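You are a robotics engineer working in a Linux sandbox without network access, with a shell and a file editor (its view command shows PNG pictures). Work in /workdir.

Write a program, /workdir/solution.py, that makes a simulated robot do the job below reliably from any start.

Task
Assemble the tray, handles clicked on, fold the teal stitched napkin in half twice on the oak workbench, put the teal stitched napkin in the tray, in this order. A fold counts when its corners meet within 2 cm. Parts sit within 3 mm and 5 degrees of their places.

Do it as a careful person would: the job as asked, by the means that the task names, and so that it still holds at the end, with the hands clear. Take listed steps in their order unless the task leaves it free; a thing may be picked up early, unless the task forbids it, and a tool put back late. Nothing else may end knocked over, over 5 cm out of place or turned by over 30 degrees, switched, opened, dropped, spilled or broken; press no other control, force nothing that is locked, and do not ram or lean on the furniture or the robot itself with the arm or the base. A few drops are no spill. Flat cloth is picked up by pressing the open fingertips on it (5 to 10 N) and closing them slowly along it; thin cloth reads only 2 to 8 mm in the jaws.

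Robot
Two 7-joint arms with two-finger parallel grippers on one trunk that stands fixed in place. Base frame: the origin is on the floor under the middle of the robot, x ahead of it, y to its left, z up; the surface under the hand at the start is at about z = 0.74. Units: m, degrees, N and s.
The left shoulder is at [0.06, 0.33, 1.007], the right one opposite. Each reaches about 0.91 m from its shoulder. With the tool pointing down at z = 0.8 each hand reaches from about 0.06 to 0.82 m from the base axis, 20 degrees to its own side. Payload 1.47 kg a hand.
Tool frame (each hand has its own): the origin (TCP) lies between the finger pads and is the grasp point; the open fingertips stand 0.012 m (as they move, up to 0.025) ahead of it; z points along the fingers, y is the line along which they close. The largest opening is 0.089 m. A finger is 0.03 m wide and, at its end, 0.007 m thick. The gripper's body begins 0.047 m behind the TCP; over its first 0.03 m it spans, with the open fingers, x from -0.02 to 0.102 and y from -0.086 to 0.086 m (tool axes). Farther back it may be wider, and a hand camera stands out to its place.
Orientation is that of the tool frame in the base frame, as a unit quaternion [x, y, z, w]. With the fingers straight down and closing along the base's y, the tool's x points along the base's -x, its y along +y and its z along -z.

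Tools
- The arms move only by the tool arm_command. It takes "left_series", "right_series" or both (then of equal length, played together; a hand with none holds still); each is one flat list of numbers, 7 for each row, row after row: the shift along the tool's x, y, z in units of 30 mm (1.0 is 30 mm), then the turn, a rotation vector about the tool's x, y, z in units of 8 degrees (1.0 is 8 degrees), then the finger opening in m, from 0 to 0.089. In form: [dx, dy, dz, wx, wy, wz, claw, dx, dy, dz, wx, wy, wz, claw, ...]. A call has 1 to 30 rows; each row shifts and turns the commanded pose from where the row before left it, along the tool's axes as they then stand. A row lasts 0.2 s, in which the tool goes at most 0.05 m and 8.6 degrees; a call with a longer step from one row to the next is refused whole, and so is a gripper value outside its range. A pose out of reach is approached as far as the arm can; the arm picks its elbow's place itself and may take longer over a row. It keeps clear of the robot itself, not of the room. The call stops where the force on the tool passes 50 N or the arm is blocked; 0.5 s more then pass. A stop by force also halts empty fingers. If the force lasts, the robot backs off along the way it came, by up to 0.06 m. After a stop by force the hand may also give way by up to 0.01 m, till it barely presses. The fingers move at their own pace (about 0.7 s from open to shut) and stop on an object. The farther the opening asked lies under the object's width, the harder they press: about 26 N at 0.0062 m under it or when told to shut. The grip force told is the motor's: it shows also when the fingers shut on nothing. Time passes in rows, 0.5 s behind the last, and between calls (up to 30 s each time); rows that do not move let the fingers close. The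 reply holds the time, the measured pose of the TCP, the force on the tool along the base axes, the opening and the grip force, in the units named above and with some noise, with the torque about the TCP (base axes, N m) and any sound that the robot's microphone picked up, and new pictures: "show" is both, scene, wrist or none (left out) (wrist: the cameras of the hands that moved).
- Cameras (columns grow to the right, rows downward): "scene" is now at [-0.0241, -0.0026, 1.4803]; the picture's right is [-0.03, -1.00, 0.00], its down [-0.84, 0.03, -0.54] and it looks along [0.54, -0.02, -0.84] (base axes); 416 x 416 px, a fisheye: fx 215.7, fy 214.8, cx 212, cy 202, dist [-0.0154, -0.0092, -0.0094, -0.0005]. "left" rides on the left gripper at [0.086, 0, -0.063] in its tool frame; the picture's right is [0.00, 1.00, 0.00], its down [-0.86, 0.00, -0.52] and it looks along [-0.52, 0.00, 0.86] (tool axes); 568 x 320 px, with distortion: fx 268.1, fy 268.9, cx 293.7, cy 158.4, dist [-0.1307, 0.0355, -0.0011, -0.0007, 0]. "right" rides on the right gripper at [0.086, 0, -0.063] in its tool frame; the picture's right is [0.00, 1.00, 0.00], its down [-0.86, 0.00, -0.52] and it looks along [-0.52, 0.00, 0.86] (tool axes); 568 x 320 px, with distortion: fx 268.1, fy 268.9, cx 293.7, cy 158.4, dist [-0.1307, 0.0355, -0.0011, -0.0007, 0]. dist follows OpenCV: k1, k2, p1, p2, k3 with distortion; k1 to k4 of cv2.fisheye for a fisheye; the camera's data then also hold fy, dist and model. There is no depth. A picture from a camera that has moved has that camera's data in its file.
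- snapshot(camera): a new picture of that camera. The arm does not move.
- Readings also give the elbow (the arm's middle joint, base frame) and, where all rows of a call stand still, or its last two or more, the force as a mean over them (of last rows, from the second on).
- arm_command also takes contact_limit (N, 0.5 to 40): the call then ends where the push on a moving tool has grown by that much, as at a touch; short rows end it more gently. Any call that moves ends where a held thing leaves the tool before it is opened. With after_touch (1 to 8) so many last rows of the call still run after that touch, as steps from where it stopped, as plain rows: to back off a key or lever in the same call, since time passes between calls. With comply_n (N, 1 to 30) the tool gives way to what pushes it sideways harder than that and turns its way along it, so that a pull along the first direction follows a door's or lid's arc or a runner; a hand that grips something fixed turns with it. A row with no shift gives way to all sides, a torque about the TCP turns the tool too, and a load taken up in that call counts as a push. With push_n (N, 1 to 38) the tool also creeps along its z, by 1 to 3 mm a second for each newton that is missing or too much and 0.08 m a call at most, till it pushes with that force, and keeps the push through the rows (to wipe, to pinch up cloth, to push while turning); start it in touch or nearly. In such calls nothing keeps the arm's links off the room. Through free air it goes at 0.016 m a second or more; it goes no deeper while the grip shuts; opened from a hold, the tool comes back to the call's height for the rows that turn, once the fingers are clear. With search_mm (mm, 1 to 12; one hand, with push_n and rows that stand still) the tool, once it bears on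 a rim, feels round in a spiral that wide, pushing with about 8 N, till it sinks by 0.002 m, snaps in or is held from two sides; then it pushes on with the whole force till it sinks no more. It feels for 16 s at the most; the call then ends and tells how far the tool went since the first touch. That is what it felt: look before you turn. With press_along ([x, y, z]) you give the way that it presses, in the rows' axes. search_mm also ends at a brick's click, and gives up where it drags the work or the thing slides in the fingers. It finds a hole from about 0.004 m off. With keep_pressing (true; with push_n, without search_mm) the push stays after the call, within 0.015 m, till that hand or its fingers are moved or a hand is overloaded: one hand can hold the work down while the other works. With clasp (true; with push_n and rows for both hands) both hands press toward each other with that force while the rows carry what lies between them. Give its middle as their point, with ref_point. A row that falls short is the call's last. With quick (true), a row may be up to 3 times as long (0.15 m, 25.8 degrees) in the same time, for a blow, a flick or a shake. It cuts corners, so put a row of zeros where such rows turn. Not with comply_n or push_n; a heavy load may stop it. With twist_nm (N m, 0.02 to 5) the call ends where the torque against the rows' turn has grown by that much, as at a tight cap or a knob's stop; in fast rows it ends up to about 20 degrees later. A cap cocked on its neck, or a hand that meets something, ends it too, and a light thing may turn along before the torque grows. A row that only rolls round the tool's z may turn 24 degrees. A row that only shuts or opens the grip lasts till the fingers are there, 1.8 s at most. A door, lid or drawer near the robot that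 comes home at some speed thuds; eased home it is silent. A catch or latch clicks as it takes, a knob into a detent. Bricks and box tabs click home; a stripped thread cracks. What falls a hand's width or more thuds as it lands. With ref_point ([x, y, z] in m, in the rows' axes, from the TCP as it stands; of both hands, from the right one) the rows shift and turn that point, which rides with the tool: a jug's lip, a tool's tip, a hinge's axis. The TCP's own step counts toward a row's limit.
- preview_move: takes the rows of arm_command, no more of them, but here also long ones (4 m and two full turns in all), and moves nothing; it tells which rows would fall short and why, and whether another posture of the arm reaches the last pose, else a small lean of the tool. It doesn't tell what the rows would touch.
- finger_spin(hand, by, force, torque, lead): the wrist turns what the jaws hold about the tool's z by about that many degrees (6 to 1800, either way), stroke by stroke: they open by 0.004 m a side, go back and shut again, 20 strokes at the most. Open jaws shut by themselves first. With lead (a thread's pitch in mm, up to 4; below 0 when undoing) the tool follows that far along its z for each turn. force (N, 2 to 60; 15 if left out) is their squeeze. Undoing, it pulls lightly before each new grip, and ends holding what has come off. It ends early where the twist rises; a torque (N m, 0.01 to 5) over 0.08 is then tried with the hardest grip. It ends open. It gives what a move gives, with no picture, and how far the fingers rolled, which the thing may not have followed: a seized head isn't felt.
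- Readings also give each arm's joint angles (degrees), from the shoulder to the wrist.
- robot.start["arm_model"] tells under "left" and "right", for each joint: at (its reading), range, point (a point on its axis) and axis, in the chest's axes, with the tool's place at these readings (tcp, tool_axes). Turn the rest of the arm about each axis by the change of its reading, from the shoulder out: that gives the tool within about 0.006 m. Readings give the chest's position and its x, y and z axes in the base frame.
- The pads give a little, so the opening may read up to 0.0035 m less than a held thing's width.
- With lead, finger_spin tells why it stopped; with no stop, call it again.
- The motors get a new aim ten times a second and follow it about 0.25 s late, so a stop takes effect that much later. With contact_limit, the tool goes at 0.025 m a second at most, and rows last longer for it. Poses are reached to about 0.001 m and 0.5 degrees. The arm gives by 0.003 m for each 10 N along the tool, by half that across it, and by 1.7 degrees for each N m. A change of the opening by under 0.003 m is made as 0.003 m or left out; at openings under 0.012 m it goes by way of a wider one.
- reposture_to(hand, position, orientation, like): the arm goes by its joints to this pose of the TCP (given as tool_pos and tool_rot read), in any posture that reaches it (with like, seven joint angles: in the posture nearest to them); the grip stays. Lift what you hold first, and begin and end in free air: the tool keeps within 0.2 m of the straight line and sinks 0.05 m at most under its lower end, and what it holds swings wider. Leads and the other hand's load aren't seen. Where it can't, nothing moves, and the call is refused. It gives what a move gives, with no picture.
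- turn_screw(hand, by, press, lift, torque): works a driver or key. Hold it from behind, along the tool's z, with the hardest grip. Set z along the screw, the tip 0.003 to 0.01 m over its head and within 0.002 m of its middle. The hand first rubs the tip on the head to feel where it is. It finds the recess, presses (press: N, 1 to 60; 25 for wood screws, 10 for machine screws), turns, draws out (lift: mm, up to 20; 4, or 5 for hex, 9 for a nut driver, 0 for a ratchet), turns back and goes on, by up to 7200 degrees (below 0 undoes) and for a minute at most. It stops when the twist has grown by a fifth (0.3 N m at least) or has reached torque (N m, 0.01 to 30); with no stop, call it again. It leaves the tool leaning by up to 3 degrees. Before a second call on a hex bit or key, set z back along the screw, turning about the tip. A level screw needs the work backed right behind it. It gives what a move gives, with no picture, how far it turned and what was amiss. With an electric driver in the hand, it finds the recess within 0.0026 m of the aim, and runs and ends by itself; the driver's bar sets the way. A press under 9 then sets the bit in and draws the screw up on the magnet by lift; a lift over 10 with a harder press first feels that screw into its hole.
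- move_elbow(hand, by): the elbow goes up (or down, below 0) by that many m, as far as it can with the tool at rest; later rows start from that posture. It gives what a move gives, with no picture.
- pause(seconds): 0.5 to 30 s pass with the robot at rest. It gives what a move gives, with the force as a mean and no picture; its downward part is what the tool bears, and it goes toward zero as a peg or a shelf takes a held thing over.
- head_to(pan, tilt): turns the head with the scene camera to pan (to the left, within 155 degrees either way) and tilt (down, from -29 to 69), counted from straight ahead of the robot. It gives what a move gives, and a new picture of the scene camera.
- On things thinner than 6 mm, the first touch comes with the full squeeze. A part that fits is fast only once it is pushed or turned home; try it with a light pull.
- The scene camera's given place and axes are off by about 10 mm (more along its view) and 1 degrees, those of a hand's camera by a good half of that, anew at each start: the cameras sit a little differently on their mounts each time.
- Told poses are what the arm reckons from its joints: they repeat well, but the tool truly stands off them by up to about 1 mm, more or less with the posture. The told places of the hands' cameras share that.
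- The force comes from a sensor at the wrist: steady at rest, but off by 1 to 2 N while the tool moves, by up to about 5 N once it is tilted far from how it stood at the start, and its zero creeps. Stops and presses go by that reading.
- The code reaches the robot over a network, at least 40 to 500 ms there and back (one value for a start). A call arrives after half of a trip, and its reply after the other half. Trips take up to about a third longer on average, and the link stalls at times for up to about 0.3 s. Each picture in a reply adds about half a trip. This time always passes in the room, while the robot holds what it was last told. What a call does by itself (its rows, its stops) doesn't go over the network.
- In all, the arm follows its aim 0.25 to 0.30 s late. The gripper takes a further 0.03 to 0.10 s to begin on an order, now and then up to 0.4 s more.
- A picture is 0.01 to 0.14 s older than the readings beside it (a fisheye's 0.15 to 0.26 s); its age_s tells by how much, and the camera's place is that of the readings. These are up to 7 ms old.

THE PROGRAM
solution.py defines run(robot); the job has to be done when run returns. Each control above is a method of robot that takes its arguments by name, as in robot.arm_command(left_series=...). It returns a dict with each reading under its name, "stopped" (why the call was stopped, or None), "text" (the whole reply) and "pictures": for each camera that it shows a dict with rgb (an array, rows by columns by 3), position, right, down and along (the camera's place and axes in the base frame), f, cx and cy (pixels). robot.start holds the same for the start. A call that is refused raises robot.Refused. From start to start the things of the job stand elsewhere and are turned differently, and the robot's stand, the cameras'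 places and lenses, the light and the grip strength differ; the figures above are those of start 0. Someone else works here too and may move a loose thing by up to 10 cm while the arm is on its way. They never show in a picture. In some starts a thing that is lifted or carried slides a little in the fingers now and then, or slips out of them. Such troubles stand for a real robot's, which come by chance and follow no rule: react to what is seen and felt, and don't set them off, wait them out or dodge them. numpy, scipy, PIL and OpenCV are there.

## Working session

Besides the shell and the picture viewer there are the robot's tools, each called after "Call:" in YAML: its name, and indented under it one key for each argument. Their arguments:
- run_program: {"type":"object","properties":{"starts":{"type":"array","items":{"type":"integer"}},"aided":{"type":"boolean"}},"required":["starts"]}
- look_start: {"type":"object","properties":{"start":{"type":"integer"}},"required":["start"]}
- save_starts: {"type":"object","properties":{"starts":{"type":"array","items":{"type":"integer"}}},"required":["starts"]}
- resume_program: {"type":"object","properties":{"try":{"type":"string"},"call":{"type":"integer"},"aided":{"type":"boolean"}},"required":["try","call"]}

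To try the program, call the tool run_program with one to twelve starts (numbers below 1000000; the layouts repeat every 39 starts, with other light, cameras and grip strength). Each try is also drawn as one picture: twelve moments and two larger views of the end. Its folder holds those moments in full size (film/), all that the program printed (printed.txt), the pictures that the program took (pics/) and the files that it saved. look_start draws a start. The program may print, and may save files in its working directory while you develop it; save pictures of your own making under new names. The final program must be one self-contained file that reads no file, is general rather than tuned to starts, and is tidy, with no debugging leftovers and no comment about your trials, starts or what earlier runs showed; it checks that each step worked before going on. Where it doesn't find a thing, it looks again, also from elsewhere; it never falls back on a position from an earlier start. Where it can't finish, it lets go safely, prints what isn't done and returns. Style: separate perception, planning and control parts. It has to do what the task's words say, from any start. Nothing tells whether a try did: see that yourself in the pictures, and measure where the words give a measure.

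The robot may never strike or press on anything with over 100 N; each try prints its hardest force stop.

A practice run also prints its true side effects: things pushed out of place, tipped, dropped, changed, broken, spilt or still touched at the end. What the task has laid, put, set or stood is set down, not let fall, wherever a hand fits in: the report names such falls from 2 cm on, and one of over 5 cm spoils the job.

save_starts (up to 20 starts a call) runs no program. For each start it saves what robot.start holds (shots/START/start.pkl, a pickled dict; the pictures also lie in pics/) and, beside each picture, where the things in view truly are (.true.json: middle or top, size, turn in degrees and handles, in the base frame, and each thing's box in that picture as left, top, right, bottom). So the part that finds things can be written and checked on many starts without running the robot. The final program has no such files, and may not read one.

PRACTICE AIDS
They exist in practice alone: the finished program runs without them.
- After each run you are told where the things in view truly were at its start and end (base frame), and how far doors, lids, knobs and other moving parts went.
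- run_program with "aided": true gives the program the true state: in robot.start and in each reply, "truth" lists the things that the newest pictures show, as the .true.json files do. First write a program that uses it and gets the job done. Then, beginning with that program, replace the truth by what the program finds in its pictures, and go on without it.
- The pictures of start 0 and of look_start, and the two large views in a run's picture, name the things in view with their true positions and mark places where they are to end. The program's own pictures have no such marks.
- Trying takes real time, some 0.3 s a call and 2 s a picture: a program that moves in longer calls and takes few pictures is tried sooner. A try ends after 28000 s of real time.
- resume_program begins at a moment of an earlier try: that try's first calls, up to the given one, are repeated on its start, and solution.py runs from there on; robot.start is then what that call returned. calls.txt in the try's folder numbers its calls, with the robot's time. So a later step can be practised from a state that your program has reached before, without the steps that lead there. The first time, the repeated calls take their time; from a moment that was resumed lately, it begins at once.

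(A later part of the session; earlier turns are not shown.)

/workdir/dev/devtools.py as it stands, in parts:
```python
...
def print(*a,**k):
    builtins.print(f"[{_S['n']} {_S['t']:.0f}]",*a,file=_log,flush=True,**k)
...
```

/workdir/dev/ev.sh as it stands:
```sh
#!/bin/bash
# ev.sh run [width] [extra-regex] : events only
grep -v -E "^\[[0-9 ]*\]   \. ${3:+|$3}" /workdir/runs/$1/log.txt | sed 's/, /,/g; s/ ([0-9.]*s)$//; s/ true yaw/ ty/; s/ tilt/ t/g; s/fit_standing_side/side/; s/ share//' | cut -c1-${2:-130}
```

Call:
run_program:
  starts: [2,26,1,22,33,0]
  aided: true

```text
start 2: the program ran to its end; ended at 201 s after 125 calls; force stops 0; side effects: none; picture: runs/036_start2/film.png
truly, at the start (base frame, m): notched tray side middle [0.638, -0.27, 0.767], turned 0.0 degrees; plain tray side middle [0.638, -0.316, 0.763], turned 0.0 degrees; notched tray side middle [0.638, -0.362, 0.767], turned 0.0 degrees; plain tray side middle [0.638, -0.408, 0.763], turned 0.0 degrees; brass handle middle [0.73, -0.445, 0.75], turned 35.0 degrees; brass handle middle [0.558, -0.462, 0.75], turned 84.0 degrees; teal stitched napkin middle [0.661, 0.178, 0.741], its own corners [[0.826, 0.109, 0.741], [0.735, 0.335, 0.742], [0.505, 0.246, 0.741], [0.596, 0.019, 0.743]], 100% lying open; oak workbench top [0.648, -0.44, 0.74], turned -90.0 degrees; tray top [0.638, -0.125, 0.754], turned -90.0 degrees; napkin tray middle [0.638, -0.125, 0.75], turned -90.0 degrees
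truly, at the end (base frame, m): notched tray side middle [0.64, -0.04, 0.771], turned 0.0 degrees; plain tray side middle [0.724, -0.123, 0.767], turned 90.0 degrees; notched tray side middle [0.641, -0.207, 0.771], turned 0.0 degrees; plain tray side middle [0.557, -0.123, 0.767], turned 90.0 degrees; brass handle middle [0.731, -0.445, 0.75], turned 35.0 degrees; brass handle middle [0.559, -0.462, 0.75], turned 84.0 degrees; teal stitched napkin middle [0.661, 0.178, 0.741], its own corners [[0.826, 0.109, 0.741], [0.735, 0.335, 0.742], [0.505, 0.246, 0.741], [0.596, 0.019, 0.743]], 100% lying open; oak workbench top [0.648, -0.44, 0.74], turned -90.0 degrees; tray top [0.64, -0.124, 0.754], turned -90.0 degrees; tray parts board middle [0.639, -0.259, 0.751], turned -90.0 degrees; napkin tray middle [0.64, -0.124, 0.75], turned -90.0 degrees

start 26: the program ran to its end; ended at 331 s after 167 calls; force stops 0; side effects: nt right grip is still touched; picture: runs/036_start26/film.png
truly, at the start (base frame, m): notched tray side middle [0.688, -0.12, 0.767], turned 0.0 degrees; plain tray side middle [0.688, -0.166, 0.763], turned 0.0 degrees; notched tray side middle [0.688, -0.212, 0.767], turned 0.0 degrees; plain tray side middle [0.688, -0.258, 0.763], turned 0.0 degrees; brass handle middle [0.76, -0.419, 0.744], turned 0.0 degrees; brass handle middle [0.618, -0.29, 0.75], turned -179.0 degrees; teal stitched napkin middle [0.702, 0.335, 0.741], its own corners [[0.848, 0.231, 0.741], [0.809, 0.472, 0.742], [0.565, 0.435, 0.741], [0.603, 0.194, 0.743]], 100% lying open; oak workbench top [0.698, -0.29, 0.74], turned -90.0 degrees; tray top [0.688, 0.025, 0.754], turned -90.0 degrees; napkin tray middle [0.688, 0.025, 0.75], turned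 -90.0 degrees
truly, at the end (base frame, m): notched tray side middle [0.69, 0.11, 0.771], turned 0.0 degrees; plain tray side middle [0.773, 0.027, 0.767], turned 90.0 degrees; notched tray side middle [0.69, -0.056, 0.771], turned 0.0 degrees; plain tray side middle [0.606, 0.027, 0.767], turned 90.0 degrees; brass handle middle [0.691, 0.112, 0.802], turned 180.0 degrees; teal stitched napkin middle [0.702, 0.335, 0.741], its own corners [[0.848, 0.231, 0.741], [0.809, 0.472, 0.742], [0.565, 0.435, 0.741], [0.603, 0.194, 0.743]], 100% lying open; oak workbench top [0.698, -0.29, 0.74], turned -90.0 degrees; tray top [0.689, 0.026, 0.754], turned -90.0 degrees; napkin tray middle [0.689, 0.026, 0.75], turned -90.0 degrees; tray parts board middle [0.688, -0.109, 0.751], turned -90.0 degrees

start 1: the program ran to its end; ended at 86 s after 45 calls; force stops 0; side effects: none; picture: runs/036_start1/film.png
truly, at the start (base frame, m): notched tray side middle [0.588, -0.17, 0.767], turned 0.0 degrees; plain tray side middle [0.588, -0.216, 0.763], turned 0.0 degrees; notched tray side middle [0.588, -0.262, 0.767], turned 0.0 degrees; plain tray side middle [0.588, -0.308, 0.763], turned 0.0 degrees; brass handle middle [0.636, -0.119, 0.758], turned -125.0 degrees; brass handle middle [0.58, -0.384, 0.75], turned 47.0 degrees; teal stitched napkin middle [0.62, 0.289, 0.741], its own corners [[0.699, 0.128, 0.741], [0.779, 0.359, 0.742], [0.547, 0.443, 0.741], [0.467, 0.212, 0.743]], 100% lying open; oak workbench top [0.598, -0.34, 0.74], turned -90.0 degrees; tray top [0.588, -0.025, 0.754], turned -90.0 degrees; napkin tray middle [0.588, -0.025, 0.75], turned -90.0 degrees
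truly, at the end (base frame, m): notched tray side middle [0.588, -0.17, 0.767], turned 0.0 degrees; plain tray side middle [0.588, -0.216, 0.763], turned 0.0 degrees; notched tray side middle [0.588, -0.262, 0.767], turned 0.0 degrees; plain tray side middle [0.588, -0.308, 0.763], turned 0.0 degrees; brass handle middle [0.648, -0.139, 0.754], turned -168.0 degrees; teal stitched napkin middle [0.62, 0.289, 0.741], its own corners [[0.699, 0.128, 0.741], [0.779, 0.359, 0.742], [0.547, 0.443, 0.741], [0.467, 0.212, 0.743]], 100% lying open; oak workbench top [0.598, -0.34, 0.74], turned -90.0 degrees; tray top [0.588, -0.025, 0.754], turned -90.0 degrees; tray parts board middle [0.588, -0.16, 0.751], turned -90.0 degrees; napkin tray middle [0.588, -0.025, 0.75], turned -90.0 degrees

start 22: the program ran to its end; ended at 380 s after 207 calls; force stops 0; side effects: none; picture: runs/036_start22/film.png
truly, at the start (base frame, m): notched tray side middle [0.588, -0.32, 0.767], turned 0.0 degrees; plain tray side middle [0.588, -0.366, 0.763], turned 0.0 degrees; notched tray side middle [0.588, -0.412, 0.767], turned 0.0 degrees; plain tray side middle [0.588, -0.458, 0.763], turned 0.0 degrees; brass handle middle [0.666, -0.487, 0.75], turned -1.0 degrees; brass handle middle [0.491, -0.508, 0.75], turned -82.0 degrees; teal stitched napkin middle [0.551, 0.112, 0.741], its own corners [[0.685, -0.008, 0.741], [0.673, 0.236, 0.742], [0.426, 0.227, 0.741], [0.438, -0.017, 0.743]], 100% lying open; oak workbench top [0.598, -0.49, 0.74], turned -90.0 degrees; tray top [0.588, -0.175, 0.754], turned -90.0 degrees; napkin tray middle [0.588, -0.175, 0.75], turned -90.0 degrees; tray parts board middle [0.588, -0.31, 0.751], turned -90.0 degrees
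truly, at the end (base frame, m): notched tray side middle [0.59, -0.091, 0.771], turned 0.0 degrees; plain tray side middle [0.673, -0.174, 0.767], turned 90.0 degrees; notched tray side middle [0.59, -0.258, 0.771], turned 0.0 degrees; plain tray side middle [0.506, -0.174, 0.767], turned 90.0 degrees; brass handle middle [0.59, -0.258, 0.792], turned -180.0 degrees; brass handle middle [0.59, -0.091, 0.792], turned -180.0 degrees; teal stitched napkin middle [0.551, 0.112, 0.741], its own corners [[0.685, -0.008, 0.741], [0.673, 0.236, 0.742], [0.426, 0.227, 0.741], [0.438, -0.017, 0.743]], 100% lying open; tray top [0.589, -0.174, 0.754], turned -90.0 degrees; tray parts board middle [0.589, -0.31, 0.751], turned -90.0 degrees; napkin tray middle [0.589, -0.174, 0.75], turned -90.0 degrees; reel stand leaflet middle [0.856, 0.63, 1.133], turned -90.0 degrees; sample book leaflet middle [0.856, 0.63, 0.833], turned -90.0 degrees

start 33: the program ran to its end; ended at 271 s after 164 calls; force stops 0; side effects: none; picture: runs/036_start33/film.png
truly, at the start (base frame, m): notched tray side middle [0.638, -0.17, 0.767], turned 0.0 degrees; plain tray side middle [0.638, -0.216, 0.763], turned 0.0 degrees; notched tray side middle [0.638, -0.262, 0.767], turned 0.0 degrees; plain tray side middle [0.638, -0.308, 0.763], turned 0.0 degrees; brass handle middle [0.688, -0.238, 0.764], turned -4.0 degrees; brass handle middle [0.568, -0.393, 0.75], turned -41.0 degrees; teal stitched napkin middle [0.648, 0.294, 0.741], its own corners [[0.814, 0.229, 0.741], [0.718, 0.453, 0.742], [0.49, 0.358, 0.741], [0.586, 0.134, 0.743]], 100% lying open; oak workbench top [0.648, -0.34, 0.74], turned -90.0 degrees; tray top [0.638, -0.025, 0.754], turned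 -90.0 degrees; tray parts board middle [0.638, -0.16, 0.751], turned -90.0 degrees; napkin tray middle [0.638, -0.025, 0.75], turned -90.0 degrees
truly, at the end (base frame, m): notched tray side middle [0.639, 0.059, 0.771], turned 0.0 degrees; plain tray side middle [0.723, -0.024, 0.767], turned 90.0 degrees; notched tray side middle [0.639, -0.108, 0.771], turned 0.0 degrees; plain tray side middle [0.556, -0.024, 0.767], turned 90.0 degrees; brass handle middle [0.639, 0.059, 0.792], turned 0.0 degrees; brass handle middle [0.639, -0.108, 0.792], turned -180.0 degrees; teal stitched napkin middle [0.648, 0.294, 0.741], its own corners [[0.814, 0.229, 0.741], [0.718, 0.453, 0.742], [0.49, 0.358, 0.741], [0.586, 0.134, 0.743]], 100% lying open; oak workbench top [0.648, -0.34, 0.74], turned -90.0 degrees; tray top [0.639, -0.024, 0.754], turned -90.0 degrees; napkin tray middle [0.639, -0.024, 0.75], turned -90.0 degrees; tray parts board middle [0.638, -0.16, 0.751], turned -90.0 degrees

start 0: the program ran to its end; ended at 299 s after 209 calls; force stops 0; side effects: nt left is still touched; picture: runs/036_start0/film.png
truly, at the start (base frame, m): notched tray side middle [0.588, -0.17, 0.767], turned 0.0 degrees; plain tray side middle [0.588, -0.216, 0.763], turned 0.0 degrees; notched tray side middle [0.588, -0.262, 0.767], turned 0.0 degrees; plain tray side middle [0.588, -0.308, 0.763], turned 0.0 degrees; brass handle middle [0.738, -0.337, 0.744], turned -130.0 degrees; brass handle middle [0.463, -0.348, 0.748], turned -152.0 degrees; teal stitched napkin middle [0.542, 0.271, 0.741], its own corners [[0.634, 0.118, 0.741], [0.694, 0.354, 0.742], [0.456, 0.418, 0.741], [0.395, 0.182, 0.743]], 100% lying open; oak workbench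 top [0.598, -0.34, 0.74], turned -90.0 degrees; tray top [0.588, -0.025, 0.754], turned -90.0 degrees; tray parts board middle [0.588, -0.16, 0.751], turned -90.0 degrees; napkin tray middle [0.588, -0.025, 0.75], turned -90.0 degrees
truly, at the end (base frame, m): notched tray side middle [0.576, 0.061, 0.806], turned 0.0 degrees; plain tray side middle [0.666, 0.015, 0.767], turned 90.0 degrees; notched tray side middle [0.588, -0.261, 0.767], turned 0.0 degrees; plain tray side middle [0.5, 0.013, 0.767], turned 90.0 degrees; brass handle middle [0.463, -0.347, 0.748], turned -151.0 degrees; teal stitched napkin middle [0.542, 0.271, 0.741], its own corners [[0.634, 0.118, 0.741], [0.694, 0.354, 0.742], [0.456, 0.418, 0.741], [0.395, 0.182, 0.743]], 100% lying open; oak workbench top [0.598, -0.34, 0.74], turned -90.0 degrees; tray top [0.588, -0.024, 0.754], turned -90.0 degrees; napkin tray middle [0.588, -0.024, 0.75], turned -90.0 degrees; tray parts board middle [0.588, -0.159, 0.751], turned -90.0 degrees
```

```bash
cd /workdir; for s in 2 26 1; do echo "=== $s"; dev/ev.sh 036_start$s 150 'fit_tray|plan_spot' | tail -n 32; done
```

```text
=== 2
[58 96] < plan_fitting plain side tip [0.0,0.0,12.2] lean 0 t 0 spare 187 roll 8 68 goal [556.1,-125.3,786.7]
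[64 107] > push_home [0.2,-0.4,10.4] rot [0.24 0.02 0.37]
[68 114] < slide_in True [-1. -0.  0.]
[75 131] < slide_in False [-1. -0.  0.]
[75 131] < push_home off [1.5,0.3,3.7]
[81 137] < side 1.00 [557.3,-123.9,750.3] yaw 90.1 t 0.0 err [0.3,0.1,0.3] ty 90.0 t 0
[81 137] < is_home True plain side [-0.3,0.3,0.0] yaw 179.9 t 0.0
[85 143] < side 0.94 [639.5,-269.5,746.3] yaw -0.0 t 0.0 err [0.5,0.5,0.3] ty 0.0 t 0
[85 143] < is_home False notched side [1.0,228.6,-4.0] yaw 179.8 t 0.0
[85 143] < plan_fitting notched side tip [0.0,0.0,12.2] lean 0 t 0 spare 76 roll -6 -26 goal [639.7,-40.9,786.9]
[91 153] > push_home [0.1,-0.1,39.8] rot [ 0.13 -0.09  0.12]
[93 158] < push_home off [0.8,0.0,-0.2]
[99 164] < side 0.95 [641.3,-40.6,750.2] yaw 0.2 t 0.0 err [1.3,0.4,0.2] ty 0.0 t 0
[99 164] < is_home True notched side [-0.7,-0.5,0.0] yaw -179.8 t 0.0
[103 169] < side 0.94 [639.3,-361.4,746.2] yaw -0.0 t 0.0 err [0.3,0.6,0.2] ty 0.0 t 0
[103 169] < is_home False notched side [-1.4,-154.3,-4.1] yaw -0.0 t 0.0
[103 169] < plan_fitting notched side tip [0.0,0.0,12.2] lean 0 t 0 spare 131 roll 3 -12 goal [640.6,-207.1,786.9]
[109 178] > push_home [0.5,0.2,40.4] rot [ 0.14 -0.09 -0.05]
[111 183] < push_home off [0.9,-0.5,-0.3]
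[117 189] < side 0.95 [641.3,-206.7,749.9] yaw 0.1 t 0.0 err [0.3,0.3,-0.1] ty 0.0 t 0
[117 189] < is_home True notched side [0.7,0.2,-0.0] yaw 0.0 t 0.0
[117 189] < fit_sides None
[121 194] < find_handle [720.3,-429.8,751.3] yaw -144.4 t 97.8 err [-0.4,0.7,-1.2] ty 35.0 t 97
[121 194] < is_home False handle [79.4,-389.0,-22.9] yaw -144.5 t 97.9
[121 194] < plan_fitting None
[121 194] Mishap: there is no room to grip the handle.
[125 200] < find_handle [720.1,-429.9,751.6] yaw -144.4 t 98.3 err [-0.6,0.6,-1.0] ty 35.0 t 97
[125 200] < is_home False handle [79.3,-389.2,-22.5] yaw -144.5 t 98.3
[125 200] < plan_fitting None
[125 200] Mishap: there is no room to grip the handle.
[125 200] Stopped: there is no room to grip the handle. Not done: clicking the handles on.
[125 200] END
=== 26
[88 173] < is_home False notched side [-0.9,-153.7,-4.1] yaw 0.1 t 0.0
[88 173] < plan_fitting notched side tip [0.0,0.0,12.2] lean 0 t 0 spare 38 roll -11 -23 goal [689.2,-57.5,786.7]
[96 187] > push_home [0.3,-0.3,39.7] rot [0.02 0.01 0.24]
[98 192] < push_home off [1.1,-0.3,17.0]
[100 195] > push_home [-0.1,0.3,39.8] rot [ 0.02  0.01 -0.21]
[102 200] < push_home off [0.9,0.4,16.8]
[104 203] > push_home [-0.0,-0.0,40.1] rot [0.02 0.01 0.24]
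[106 208] < push_home off [0.5,-0.0,-0.3]
[112 216] < side 0.97 [689.9,-57.3,749.6] yaw 0.3 t 0.0 err [-0.1,-0.3,-0.4] ty 0.0 t 0
[112 216] < is_home True notched side [0.7,0.2,-0.0] yaw 0.2 t 0.0
[112 216] < fit_sides None
[116 222] < find_handle [617.3,-306.7,753.5] yaw -0.5 t 102.0 err [-0.6,-0.1,-0.3] ty -179.0 t 97
[116 222] < is_home False handle [-72.6,-415.1,-20.3] yaw -0.7 t 102.0
[116 222] < plan_fitting None
[116 222] < plan_loose_grasp True w 44.0 op 64.0 tip [0.0,2.0,17.7] z [0.   0.98 0.21] roll -95
[124 243] < fit_handle cost 28 0.91 d [0.3,0.4,-0.9] [2.7,-1.64,-0.49] err [-0.2,-0.5,-0.2] ty -180.0 t 51
[138 273] < find_handle [419.6,-59.6,739.2] yaw 179.9 t 0.3 err [-0.4,0.5,-0.8] ty -180.0 t 0
[138 273] < is_home False handle [-269.6,-167.5,-34.4] yaw 179.7 t 0.2
[138 273] < plan_fitting handle tip [0.1,-0.0,7.0] lean 16 t 0 spare 16 roll -44 -38 goal [682.0,108.5,804.1]
[143 284] < fit_handle cost 12 0.87 d [1.4,-0.5,-0.4] [0.01,-0.5,0.06] err [-0.9,0.7,-0.2] ty 180.0 t 1
[144 287] > push_home [-0.3,-0.3,23.4] rot [-0.17  0.17  0.35]
[146 291] < push_home off [1.0,1.9,9.7]
[147 292] Mishap: the arm fell short of a pose.
[157 310] < find_handle [419.4,-60.9,739.6] yaw 180.0 t 0.2 err [-0.5,0.2,-0.4] ty -180.0 t 0
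[157 310] < is_home False handle [-271.2,-166.8,-34.0] yaw 179.8 t 0.2
[157 310] < plan_fitting handle tip [0.1,-0.0,7.0] lean 16 t 0 spare 16 roll -43 -38 goal [683.2,106.9,804.1]
[162 321] < fit_handle cost 16 0.85 d [0.7,-0.6,-0.6] [-0.0,-1.2,0.06] err [-0.6,0.2,-0.9] ty 180.0 t 0
[164 325] > push_home [0.3,-0.1,24.5] rot [-0.02  0.24  0.22]
[166 330] < push_home off [1.5,1.7,8.9]
[167 331] Mishap: the arm fell short of a pose.
[167 331] Stopped: the arm fell short of a pose. Not done: clicking the handles on.
[167 331] END
=== 1
[12 24] < calibrate [2.4,0.5,-4.1] [ 0.08 -0.19 -0.25] 0.98 err [0.8,1.2,0.1] ty -90.0 t 0 yaw -0.05
[18 40] < calibrate [-1.1,1.6,-11.6] [ 0.34 -0.25  0.  ] 0.99 err [0.1,0.9,0.7] ty -90.0 t 0 yaw -0.04
[24 47] < find_handle [651.4,-127.7,762.5] yaw -125.0 t 104.1 err [1.1,1.2,0.1] ty -125.0 t 97
[30 57] < find_handle [567.1,-371.0,752.5] yaw 47.4 t 100.9 err [-0.0,0.9,-0.9] ty 47.0 t 97
[30 57] < survey None
[30 57] < plan_loose_grasp True w 44.0 op 64.0 tip [0.0,-2.9,12.9] z [ 0.   -0.97  0.24] roll -55
[34 66] Mishap: a handle slipped out of the fingers.
[38 72] < find_handle None
[40 75] < find_handle [659.6,-129.3,780.1] yaw 53.8 t 138.2 err [-1.1,4.0,8.7] ty -123.0 t 87
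[40 75] < plan_loose_grasp True w 44.0 op 64.0 tip [0.0,5.1,14.7] z [0.   0.92 0.4 ] roll -65
[45 86] Mishap: the fingers missed a handle.
[45 86] Stopped: the fingers missed a handle. Not done: fitting the tray's sides,clicking the handles on.
[45 86] END
```

```bash
cd /workdir && for s in 0 33; do echo "=== $s"; dev/ev.sh 036_start$s 150 'plan_spot' | tail -n 60; done
```

```text
=== 0
[77 119] < push_home off [-1.2,0.7,-0.5]
[85 130] < fit_tray 0.97 d [-0.3,-0.2,0.1] 0.37 err [0.6,1.7,0.6] ty -90.0 t 0
[85 130] < side 0.99 [505.4,-21.4,750.6] yaw 90.5 t 0.0 err [0.4,1.6,0.6] ty 90.0 t 0
[85 130] < is_home True plain side [-1.5,-1.1,0.0] yaw -179.8 t 0.0
[89 136] < side 0.93 [588.8,-167.7,746.6] yaw 0.2 t 0.0 err [0.8,2.3,0.6] ty 0.0 t 0
[89 136] < is_home False notched side [1.7,228.4,-4.0] yaw 179.9 t 0.0
[89 136] < plan_fitting notched side tip [0.0,0.0,12.2] lean 0 t 0 spare 66 roll -17 -36 goal [589.0,60.7,787.3]
[94 144] < fit_tray 0.82 d [-0.2,-0.0,0.1] 0.35 err [0.4,1.6,0.7] ty -90.0 t 0
[95 145] > push_home [0.2,-0.4,39.9] rot [-0.11  0.04 -0.01]
[97 148] < push_home off [0.7,0.4,31.0]
[99 150] > push_home [0.1,0.2,39.3] rot [-0.11  0.04 -0.01]
[101 154] < push_home off [0.2,-0.3,31.1]
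[103 156] > push_home [-0.3,-0.4,40.3] rot [-0.11  0.04 -0.01]
[105 159] < push_home off [0.9,0.1,31.2]
[108 162] > push_home [-0.5,0.4,40.0] rot [ 0.01 -0.08 -0.01]
[110 166] < push_home off [0.4,0.2,31.3]
[112 168] > push_home [0.4,0.4,40.5] rot [ 0.01 -0.08 -0.12]
[114 171] < push_home off [0.9,0.8,31.1]
[116 173] > push_home [-0.5,-0.1,40.3] rot [ 0.01 -0.08 -0.12]
[118 176] < push_home off [0.0,0.1,31.1]
[121 180] > push_home [-0.2,0.4,39.8] rot [ 0.12  0.38 -0.01]
[123 183] < push_home off [0.8,0.3,31.0]
[125 185] > push_home [0.2,-0.0,40.4] rot [ 0.24 -0.08 -0.12]
[127 188] < push_home off [0.0,0.1,31.3]
[130 191] > push_home [-0.3,-0.2,39.5] rot [ 0.01  0.15 -0.01]
[132 195] < push_home off [0.8,-0.0,31.3]
[134 197] > push_home [0.1,-0.4,40.2] rot [-0.45 -0.08 -0.12]
[138 202] < push_home off [-0.4,0.8,31.1]
[141 206] > push_home [-0.2,0.5,40.2] rot [ 0.12 -0.19 -0.12]
[143 209] < push_home off [0.9,0.7,31.2]
[144 210] Mishap: a notched side did not go home.
[152 220] < side 0.94 [350.5,-184.5,740.7] yaw 0.4 t 0.0 err [0.5,1.5,0.7] ty 0.0 t 0
[152 220] < is_home False notched side [239.8,243.6,-9.9] yaw -180.0 t 0.0
[152 220] < plan_fitting notched side tip [0.0,0.0,12.2] lean 0 t 0 spare 66 roll -26 -36 goal [588.8,60.6,787.4]
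[157 228] < fit_tray 0.65 d [-9.1,0.6,0.0] 0.37 err [-7.7,1.3,0.7] ty -90.0 t 0
[158 230] > push_home [0.2,-0.2,40.5] rot [ 0.12 -0.19 -0.14]
[160 234] < push_home off [0.2,0.6,29.0]
[162 236] > push_home [0.0,0.3,40.1] rot [0.12 0.38 0.32]
[164 239] < push_home off [-0.5,0.2,30.3]
[166 242] > push_home [-0.2,0.5,41.1] rot [ 0.01 -0.31 -0.14]
[168 245] < push_home off [0.5,1.0,28.9]
[170 247] > push_home [0.0,0.2,40.2] rot [-0.45  0.15 -0.14]
[172 250] < push_home off [0.7,0.5,28.9]
[174 252] > push_home [0.5,-0.5,40.4] rot [-0.22 -0.08 -0.14]
[176 256] < push_home off [1.2,0.3,30.5]
[178 258] > push_home [-0.2,0.3,40.7] rot [ 0.12  0.04 -0.02]
[180 261] < push_home off [0.4,0.4,30.4]
[184 266] > push_home [-0.6,-0.6,38.9] rot [-0.1  -0.31 -0.25]
[186 269] < push_home off [-0.1,0.0,31.0]
[188 271] > push_home [-0.1,0.4,39.5] rot [ 0.35 -0.19  0.09]
[190 274] < push_home off [1.1,0.2,30.1]
[193 278] > push_home [-0.5,0.3,39.7] rot [ 0.01  0.15 -0.02]
[195 281] < push_home off [0.7,0.8,30.6]
[198 284] > push_home [0.2,0.0,40.0] rot [-0.34  0.27  0.09]
[200 287] < push_home off [1.0,0.3,34.6]
[204 292] > push_home [-0.1,-0.3,40.4] rot [-0.11 -0.08 -0.14]
[208 298] < push_home off [-0.3,0.3,30.5]
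[209 299] Mishap: a notched side did not go home.
[209 299] Stopped: a notched side did not go home. Not done: fitting the tray's sides,clicking the handles on.
[209 299] END
=== 33
[48 80] < fit_tray 1.00 d [0.4,0.3,-0.0] 0.00 err [0.9,-0.7,0.1] ty -90.0 t 0
[48 80] < side 1.00 [722.2,-27.2,750.1] yaw 90.0 t 0.0 err [0.2,-1.2,0.1] ty 90.0 t 0
[48 80] < is_home True plain side [-1.5,-0.3,-0.0] yaw 0.0 t 0.0
[52 86] < side 1.00 [638.3,-308.7,746.0] yaw -0.0 t 0.0 err [0.3,-0.7,0.0] ty 0.0 t 0
[52 86] < is_home False plain side [283.0,82.4,-4.0] yaw 90.0 t 0.0
[52 86] < plan_fitting plain side tip [0.0,0.0,12.2] lean 0 t 0 spare 142 roll -2 58 goal [555.9,-25.8,786.7]
[57 95] < fit_tray 0.96 d [-0.8,-0.1,0.1] 0.08 err [0.1,-0.8,0.2] ty -90.0 t 0
[58 97] > push_home [0.2,-0.1,10.3] rot [-0.12 -0.23  0.08]
[60 100] < push_home off [0.3,-0.2,-0.2]
[66 106] < fit_tray 0.97 d [0.8,-0.1,0.0] -0.01 err [-0.0,-0.9,0.2] ty -90.0 t 0
[66 106] < side 0.99 [555.8,-27.4,750.2] yaw 90.0 t 0.0 err [-0.2,-1.4,0.2] ty 90.0 t 0
[66 106] < is_home True plain side [1.4,-0.1,0.0] yaw 180.0 t 0.0
[70 113] < side 0.93 [638.3,-171.0,746.2] yaw -0.1 t 0.0 err [0.3,-1.0,0.2] ty 0.0 t 0
[70 113] < is_home False notched side [0.6,228.0,-4.0] yaw 180.0 t 0.0
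[70 113] < plan_fitting notched side tip [0.0,0.0,12.2] lean 0 t 0 spare 28 roll -15 -34 goal [639.0,57.1,786.8]
[75 121] < fit_tray 0.97 d [0.3,1.0,0.0] 0.11 err [0.2,0.1,0.2] ty -90.0 t 0
[78 125] > push_home [0.3,-0.4,39.6] rot [0.12 0.01 0.35]
[82 132] < push_home off [0.1,0.4,-0.2]
[88 139] < fit_tray 0.93 d [-0.6,-0.8,0.0] 0.06 err [-0.4,-0.7,0.2] ty -90.0 t 0
[88 139] < side 0.93 [639.1,57.6,750.2] yaw 0.1 t 0.0 err [0.1,-1.4,0.2] ty 0.0 t 0
[88 139] < is_home True notched side [-0.6,-0.3,0.0] yaw -179.9 t 0.0
[92 144] < side 0.95 [638.7,-262.9,746.2] yaw 0.0 t 0.0 err [0.7,-0.9,0.2] ty 0.0 t 0
[92 144] < is_home False notched side [-0.2,-154.2,-4.0] yaw -0.1 t 0.0
[92 144] < plan_fitting notched side tip [0.0,0.0,12.2] lean 0 t 0 spare 105 roll -7 -21 goal [638.7,-108.7,786.9]
[97 152] < fit_tray 0.64 d [0.7,-0.0,-0.2] 0.11 err [0.2,-0.7,0.0] ty -90.0 t 0
[98 154] > push_home [-0.3,-0.3,40.1] rot [-0.22  0.01 -0.11]
[100 159] < push_home off [0.7,0.4,0.1]
[106 166] < fit_tray 0.83 d [-0.1,-0.2,-0.1] 0.15 err [0.1,-1.0,-0.1] ty -90.0 t 0
[106 166] < side 0.96 [640.0,-109.2,749.9] yaw 0.0 t 0.0 err [1.0,-1.2,-0.1] ty 0.0 t 0
[106 166] < is_home True notched side [0.7,-0.2,-0.0] yaw -0.1 t 0.0
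[106 166] < fit_sides None
[110 170] < find_handle [688.1,-242.0,743.9] yaw -3.9 t 5.1 err [0.2,-2.4,-2.1] ty -4.0 t 0
[110 170] < is_home False handle [48.5,-299.2,-30.1] yaw -4.1 t 5.1
[110 170] < plan_fitting handle tip [-0.2,0.0,16.9] lean 40 t 0 spare 155 roll -17 -44 goal [622.9,57.0,809.5]
[115 180] < fit_tray 0.86 d [-0.6,0.3,0.1] 0.17 err [-0.5,-0.6,-0.0] ty -90.0 t 0
[115 180] < fit_handle cost 5 0.95 d [0.0,-1.1,0.2] [0.05,-0.31,-0.12] err [0.1,-0.5,-1.8] ty 0.0 t 0
[116 182] > push_home [0.3,0.2,23.6] rot [ 0.02 -0.14 -0.17]
[118 186] ODD {'heard': 'snap'}
[118 186] < push_home off [1.2,1.1,-6.8]
[124 193] < fit_tray 0.85 d [0.7,-0.1,-0.0] 0.06 err [0.3,-0.7,-0.1] ty -90.0 t 0
[124 193] < find_handle [639.3,57.4,774.1] yaw 179.9 t 1.3 err [-0.0,-0.8,0.1] ty 0.0 t 0
[124 193] < is_home True handle [0.2,0.1,0.2] yaw 179.8 t 1.3
[128 200] < find_handle [579.4,-380.6,751.6] yaw -40.8 t 99.6 err [-0.1,-1.1,-1.4] ty -41.0 t 97
[128 200] < is_home False handle [-60.2,-271.8,-22.6] yaw -40.8 t 99.6
[128 200] < plan_fitting None
[128 200] < plan_loose_grasp True w 44.0 op 64.0 tip [0.0,-1.8,7.3] z [ 0.   -0.99  0.17] roll 55
[136 220] < fit_handle cost 54 0.92 d [-1.1,1.9,-1.7] [0.44,0.54,-1.49] err [0.8,0.0,-0.8] ty 179.0 t 52
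[150 248] < find_handle [393.4,-86.9,740.6] yaw 179.9 t 1.3 err [0.2,-1.5,0.6] ty -180.0 t 0
[150 248] < is_home False handle [-245.9,22.1,-33.3] yaw 179.8 t 1.3
[150 248] < plan_fitting handle tip [0.0,0.0,2.9] lean 0 t 0 spare 103 roll -37 -21 goal [639.3,-108.7,801.3]
[155 258] < fit_tray 0.78 d [0.5,-0.3,-0.1] 0.09 err [0.8,-1.0,-0.2] ty -90.0 t 0
[155 258] < fit_handle cost 41 0.78 d [0.3,0.9,-0.6] [-0.13,2.24,-0.01] err [-0.9,-0.5,-0.0] ty -180.0 t 2
[156 260] > push_home [-0.3,0.2,24.4] rot [-0.08  0.21  0.03]
[158 264] ODD {'heard': 'snap'}
[158 264] < push_home off [0.4,1.7,-1.1]
[164 271] < fit_tray 0.82 d [-0.3,-0.1,-0.0] -0.04 err [0.5,-2.1,-0.2] ty -90.0 t 0
[164 271] < find_handle [639.1,-108.4,773.6] yaw -0.2 t 1.5 err [0.5,-0.7,-0.4] ty -180.0 t 0
[164 271] < is_home True handle [-0.3,0.6,-0.3] yaw -0.2 t 1.5
[164 271] < fit_handles None
[164 271] END
```

View /workdir/runs/036_start0/film.png

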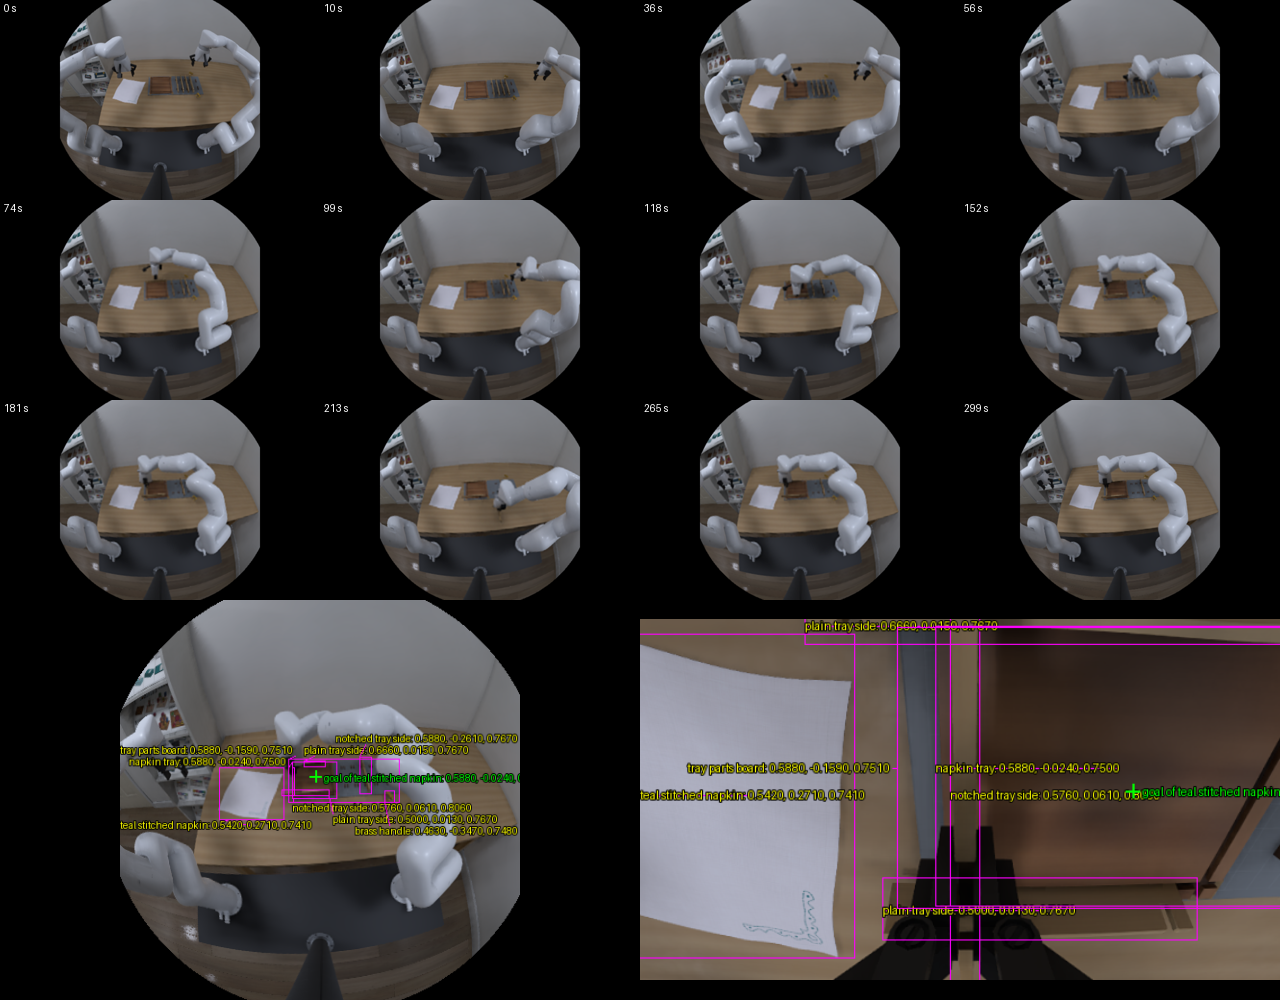

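```bash
cd /workdir && dev/ev.sh 036_start0 150 'plan_spot' | head -n 32; cat dev/lg.sh; dev/lg.sh 036_start0 85 99 170; ls runs/036_start0/pics | tr '\n' ' '
```

```text
[12 22] < calibrate [1.3,5.6,-2.4] [-0.3   0.21 -0.23] 0.97 err [0.6,1.6,0.9] ty -90.0 t 0 yaw 0.20
[20 39] < calibrate [4.0,7.6,4.0] [0.09 0.54 0.39] 1.00 err [-0.1,0.1,1.0] ty -90.0 t 0 yaw 0.09
[26 46] < find_handle [751.7,-345.9,750.6] yaw -129.8 t 105.7 err [0.4,2.1,1.7] ty -130.0 t 97
[30 52] < find_handle [471.2,-361.8,753.8] yaw -150.4 t 108.7 err [0.8,1.6,0.1] ty -152.0 t 101
[30 52] < survey None
[34 56] < side 1.00 [588.8,-213.9,746.9] yaw 0.3 t 0.0 err [0.8,2.1,0.9] ty 0.0 t 0
[34 56] < is_home False plain side [-190.5,83.5,-4.0] yaw -89.9 t 0.0
[34 56] < plan_fitting plain side tip [0.0,0.0,12.2] lean 0 t 0 spare 40 roll -12 64 goal [671.6,-23.2,787.6]
[39 66] < fit_tray 0.96 d [0.4,0.1,-0.3] 0.30 err [1.0,1.6,0.6] ty -90.0 t 0
[40 68] > push_home [0.2,0.3,10.5] rot [ 0.08 -0.39  0.1 ]
[42 71] < push_home off [0.3,1.0,0.1]
[48 77] < fit_tray 0.99 d [0.6,-0.2,-0.1] 0.35 err [0.6,1.4,0.5] ty -90.0 t 0
[48 77] < side 0.98 [672.5,-21.3,750.5] yaw 90.4 t 0.0 err [0.5,1.7,0.5] ty 90.0 t 0
[48 77] < is_home False plain side [1.7,0.1,-0.0] yaw 0.0 t 0.0
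[48 77] < plan_fitting plain side tip [0.0,0.0,12.2] lean 0 t 0 spare 39 roll 64 64 goal [672.6,-23.1,787.2]
[53 84] < fit_tray 0.98 d [1.0,0.6,-0.2] 0.19 err [1.6,1.0,0.4] ty -90.0 t 0
[54 86] > push_home [0.0,-0.2,9.8] rot [-0.01 -0.14  0.13]
[56 89] < push_home off [0.0,0.5,-0.3]
[62 95] < fit_tray 0.94 d [-0.1,-0.1,-0.1] 0.19 err [0.5,0.8,0.3] ty -90.0 t 0
[62 95] < side 0.99 [673.6,-21.9,750.3] yaw 90.2 t 0.0 err [0.6,2.1,0.3] ty 90.0 t 0
[62 95] < is_home True plain side [1.0,-0.1,-0.0] yaw -0.0 t 0.0
[66 101] < side 1.00 [588.9,-305.9,746.3] yaw 0.2 t 0.0 err [0.9,2.1,0.3] ty 0.0 t 0
[66 101] < is_home False plain side [282.8,80.5,-4.0] yaw 90.1 t 0.0
[66 101] < plan_fitting plain side tip [0.0,0.0,12.2] lean 0 t 0 spare 181 roll -2 56 goal [507.5,-23.4,786.9]
[71 110] < fit_tray 0.87 d [-0.6,1.0,0.2] 0.37 err [-0.1,1.8,0.5] ty -90.0 t 0
[72 112] > push_home [0.5,0.1,10.0] rot [-0.23  0.04  0.12]
[75 116] < slide_in True [-1. -0.  0.]
[77 119] < push_home off [-1.2,0.7,-0.5]
[85 130] < fit_tray 0.97 d [-0.3,-0.2,0.1] 0.37 err [0.6,1.7,0.6] ty -90.0 t 0
[85 130] < side 0.99 [505.4,-21.4,750.6] yaw 90.5 t 0.0 err [0.4,1.6,0.6] ty 90.0 t 0
[85 130] < is_home True plain side [-1.5,-1.1,0.0] yaw -179.8 t 0.0
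[89 136] < side 0.93 [588.8,-167.7,746.6] yaw 0.2 t 0.0 err [0.8,2.3,0.6] ty 0.0 t 0
#!/bin/bash
# lg.sh run [from] [to] [width]
grep -v -E "joints allow a turn about the tool's z of\": \[[-0-9., ]*\]\}$|'taken': ''\}$" /workdir/runs/$1/log.txt | awk -v a=${2:-0} -v b=${3:-99999} '{n=substr($1,2)+0; if(substr($1,1,1)!="["||(n>=a&&n<=b)) print}' | sed 's/, /,/g; s/   \. arm_c / ./' | cut -c1-${4:-170}
[85 130] < fit_tray share 0.97 d [-0.3,-0.2,0.1] 0.37 err [0.6,1.7,0.6] true yaw -90.0 tilt 0 (0.1s)
[85 130] < fit_standing_side share 0.99 [505.4,-21.4,750.6] yaw 90.5 tilt 0.0 err [0.4,1.6,0.6] true yaw 90.0 tilt 0 (0.1s)
[85 130] < is_home True plain side [-1.5,-1.1,0.0] yaw -179.8 tilt 0.0 (0.0s)
[86 134] . r[550.2,-223.0,900.1] F[-0.1,0.0,-0.2] w88.7 J[10,0,3,136,-9,25,20] 
[88 136] . r[549.3,-110.8,901.2] F[-0.3,0.1,0.2] w88.7 J[17,7,9,126,-19,30,40] 
[89 136] < fit_standing_side share 0.93 [588.8,-167.7,746.6] yaw 0.2 tilt 0.0 err [0.8,2.3,0.6] true yaw 0.0 tilt 0 (0.1s)
[89 136] < is_home False notched side [1.7,228.4,-4.0] yaw 179.9 tilt 0.0 (0.0s)
[89 136] < plan_fitting notched side tip [0.0,0.0,12.2] lean 0 tilt 0 spare 66 roll -17 -36 goal [589.0,60.7,787.3] (0.1s)
[90 138] . r[588.7,-168.5,817.0] F[-0.1,0.2,-0.1] w25.5 J[9,27,9,108,-6,46,21] 
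[91 140] .{'contact_limit': 6} r[589.3,-166.8,784.1] F[-0.1,-0.2,0.4] w25.5 J[10,30,8,108,-6,42,21] 
[92 141] . r[588.8,-167.4,783.8] F[0.0,-1.1,0.1] w6.1 J[10,30,8,108,-6,42,21] 
[93 144] . r[589.1,40.4,835.0] F[-0.1,0.2,-0.1] w6.1 J[27,42,11,79,-8,59,39] 
[94 144] < fit_tray share 0.82 d [-0.2,-0.0,0.1] 0.35 err [0.4,1.6,0.7] true yaw -90.0 tilt 0 (0.0s)
[95 145] . r[589.0,60.2,827.8] F[0.0,0.1,0.0] w6.1 J[29,46,11,74,-9,61,41] 
[95 145] > push_home [0.2,-0.4,39.9] rot [-0.11  0.04 -0.01]
[96 147] .{'contact_limit': 5} r[589.0,60.7,819.0] F[-0.1,0.2,0.6] w6.1 J[29,46,10,74,-9,60,41] stopped in row 5 (right hand): the force on the tool changed by as much as
[97 148] .{'push_n': 5} r[589.5,61.0,818.9] F[-1.4,-1.0,4.8] w6.1 J[29,47,10,74,-9,60,41] 
[97 148] < push_home off [0.7,0.4,31.0] (0.0s)
[98 149] . r[589.0,60.9,825.4] F[0.0,-0.2,-0.3] w6.1 J[29,46,10,74,-9,61,41] 
[99 150] . r[590.1,60.8,827.2] F[0.0,0.1,-0.3] w6.1 J[29,46,10,74,-9,61,41] 
[99 150] > push_home [0.1,0.2,39.3] rot [-0.11  0.04 -0.01]
000_left.json 000_left.png 000_right.json 000_right.png 000_scene.json 000_scene.png 005_scene.json 005_scene.png 007_scene.json 007_scene.png 009_right.json 009_right.png 012_right.json 012_right.png 014_right.json 014_right.png 021_left.json 021_left.png 024_left.json 024_left.png 028_right.json 028_right.png 030_right.json 030_right.png 032_right.json 032_right.png 035_right.json 035_right.png 037_right.json 037_right.png 039_right.json 039_right.png 042_right.json 042_right.png 048_right.json 048_right.png 057_right.json 057_right.png 059_right.json 059_right.png 065_right.json 065_right.png 074_right.json 074_right.png 076_right.json 076_right.png 079_right.json 079_right.png 081_right.json 081_right.png 087_right.json 087_right.png 099_right.json 099_right.png 104_right.json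 104_right.png 107_right.json 107_right.png 109_right.json 109_right.png 115_right.json 115_right.png 178_right.json 178_right.png 180_right.json 180_right.png 186_right.json 186_right.png 
```

```bash
cd /workdir && python3 - <<'E'
import cv2, numpy as np, json
ims=[cv2.imread(f'runs/036_start0/pics/{n}_right.png') for n in ('104','115','186','178')]
cv2.imwrite('v.png',np.vstack([np.hstack(ims[:2]),np.hstack(ims[2:])]))
for l in open('runs/036_start0/meta.jsonl'):
    m=json.loads(l)
    if m['truth'] and m['n']>80: print(m['n'],[(t['name'][:7],t['centre'],t['yaw'],t['tilt']) for t in m['truth'] if 'side' in t['name'] or 'napkin tray' in t['name']])
E
dev/lg.sh 036_start0 144 162 150
```

```text
81 [('notched', [0.588, -0.17, 0.767], 0.0, 0), ('plain t', [0.672, -0.023, 0.767], 90.0, 0), ('notched', [0.588, -0.261, 0.767], 0.0, 0), ('plain t', [0.505, -0.023, 0.767], 90.0, 0), ('napkin ', [0.589, -0.024, 0.75], -90.0, 0)]
85 [('notched', [0.588, -0.17, 0.767], 0.0, 0), ('plain t', [0.672, -0.023, 0.767], 90.0, 0), ('notched', [0.588, -0.261, 0.767], 0.0, 0), ('plain t', [0.505, -0.023, 0.767], 90.0, 0), ('napkin ', [0.589, -0.024, 0.75], -90.0, 0)]
87 [('notched', [0.588, -0.17, 0.767], 0.0, 0), ('plain t', [0.672, -0.023, 0.767], 90.0, 0), ('notched', [0.588, -0.261, 0.767], 0.0, 0), ('plain t', [0.505, -0.023, 0.767], 90.0, 0), ('napkin ', [0.589, -0.024, 0.75], -90.0, 0)]
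89 [('notched', [0.588, -0.17, 0.767], 0.0, 0), ('plain t', [0.672, -0.023, 0.767], 90.0, 0), ('notched', [0.588, -0.261, 0.767], 0.0, 0), ('plain t', [0.505, -0.023, 0.767], 90.0, 0), ('napkin ', [0.589, -0.024, 0.75], -90.0, 0)]
94 [('notched', [0.589, 0.039, 0.804], 0.0, 1), ('plain t', [0.672, 0.007, 0.767], 90.0, 0), ('notched', [0.588, -0.261, 0.767], 0.0, 0), ('plain t', [0.505, 0.005, 0.767], 90.0, 0), ('napkin ', [0.589, -0.024, 0.75], -90.0, 0)]
150 [('notched', [0.35, -0.186, 0.761], 0.0, 0), ('plain t', [0.667, 0.011, 0.767], 90.0, 18), ('notched', [0.588, -0.261, 0.767], 0.0, 0), ('plain t', [0.501, 0.009, 0.767], 90.0, 18), ('napkin ', [0.588, -0.023, 0.75], -90.0, 0)]
152 [('notched', [0.35, -0.186, 0.761], 0.0, 0), ('plain t', [0.667, 0.011, 0.767], 90.0, 18), ('notched', [0.588, -0.261, 0.767], 0.0, 0), ('plain t', [0.501, 0.009, 0.767], 90.0, 18), ('napkin ', [0.588, -0.023, 0.75], -90.0, 0)]
157 [('notched', [0.589, 0.04, 0.817], 0.0, 0), ('plain t', [0.667, 0.011, 0.767], 90.0, 18), ('notched', [0.588, -0.261, 0.767], 0.0, 0), ('plain t', [0.501, 0.009, 0.767], 90.0, 18), ('napkin ', [0.588, -0.023, 0.75], -90.0, 0)]
[144 210] . r[586.2,61.0,825.1] F[0.8,0.0,-0.4] w6.1 J[30,45,10,75,-8,60,40] 
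[144 210] Mishap: a notched side did not go home.
[144 210] < plan_spot [350.0,-185.0,740.7] (0.0s)
[145 213] . r[350.6,-184.8,791.9] F[-0.7,0.1,3.6] w6.1 J[18,-6,9,158,3,28,24] 
[146 214] .{'contact_limit': 3} r[350.5,-184.9,792.0] F[0.1,0.4,1.2] w6.1 J[18,-7,9,158,3,28,24] stopped in row 2 (right hand): the force on the tool 
[147 216] . r[350.3,-184.9,791.9] F[0.2,0.2,0.3] w26.1 J[18,-7,9,159,2,28,24] 
[148 217] . r[350.5,-184.4,847.3] F[0.0,0.4,0.4] w26.1 J[18,-17,9,156,4,40,23] 
[149 218] . r[310.5,-242.0,909.4] F[0.0,0.2,0.1] w88.7 J[18,-60,9,176,0,46,23] 
[151 220] . r[309.2,-127.3,909.4] F[0.0,0.1,0.1] w88.7 J[22,-40,26,164,4,38,42] 
[152 220] < fit_standing_side share 0.94 [350.5,-184.5,740.7] yaw 0.4 tilt 0.0 err [0.5,1.5,0.7] true yaw 0.0 tilt 0 (0.1s)
[152 220] < is_home False notched side [239.8,243.6,-9.9] yaw -180.0 tilt 0.0 (0.0s)
[152 220] < plan_fitting notched side tip [0.0,0.0,12.2] lean 0 tilt 0 spare 66 roll -26 -36 goal [588.8,60.6,787.4] (0.0s)
[153 222] . r[350.2,-186.2,811.7] F[-0.1,0.1,0.4] w26.1 J[15,-11,12,158,5,33,22] 
[154 224] .{'contact_limit': 6} r[351.5,-183.7,778.1] F[-0.2,0.6,0.3] w26.1 J[14,-3,13,158,1,25,26] 
[155 225] . r[351.2,-184.5,777.7] F[0.1,0.2,0.3] w6.1 J[14,-4,13,158,1,25,26] 
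[156 228] . r[590.3,40.6,833.4] F[-0.1,0.2,-0.3] w6.1 J[26,43,14,78,-11,60,40] 
[157 228] < fit_tray share 0.65 d [-9.1,0.6,0.0] 0.37 err [-7.7,1.3,0.7] true yaw -90.0 tilt 0 (0.3s)
[158 230] . r[580.6,61.1,828.2] F[-0.2,0.5,-0.1] w6.1 J[28,44,13,77,-11,59,43] 
[158 230] > push_home [0.2,-0.2,40.5] rot [ 0.12 -0.19 -0.14]
[159 232] .{'contact_limit': 5} r[580.6,61.6,817.0] F[0.4,0.5,0.4] w6.1 J[28,45,13,78,-11,58,43] stopped in row 7 (right hand): the force on the tool 
[160 234] .{'push_n': 5} r[580.6,61.9,816.7] F[-0.2,-0.4,4.2] w6.1 J[28,45,13,77,-11,58,43] 
[160 234] < push_home off [0.2,0.6,29.0] (0.0s)
[161 235] . r[580.4,61.8,823.8] F[-0.1,0.1,-0.3] w6.1 J[28,45,13,77,-11,59,43] 
[162 236] . r[581.6,61.6,827.8] F[0.1,0.3,-0.2] w6.1 J[28,45,13,76,-11,60,42] 
[162 236] > push_home [0.0,0.3,40.1] rot [0.12 0.38 0.32]
```

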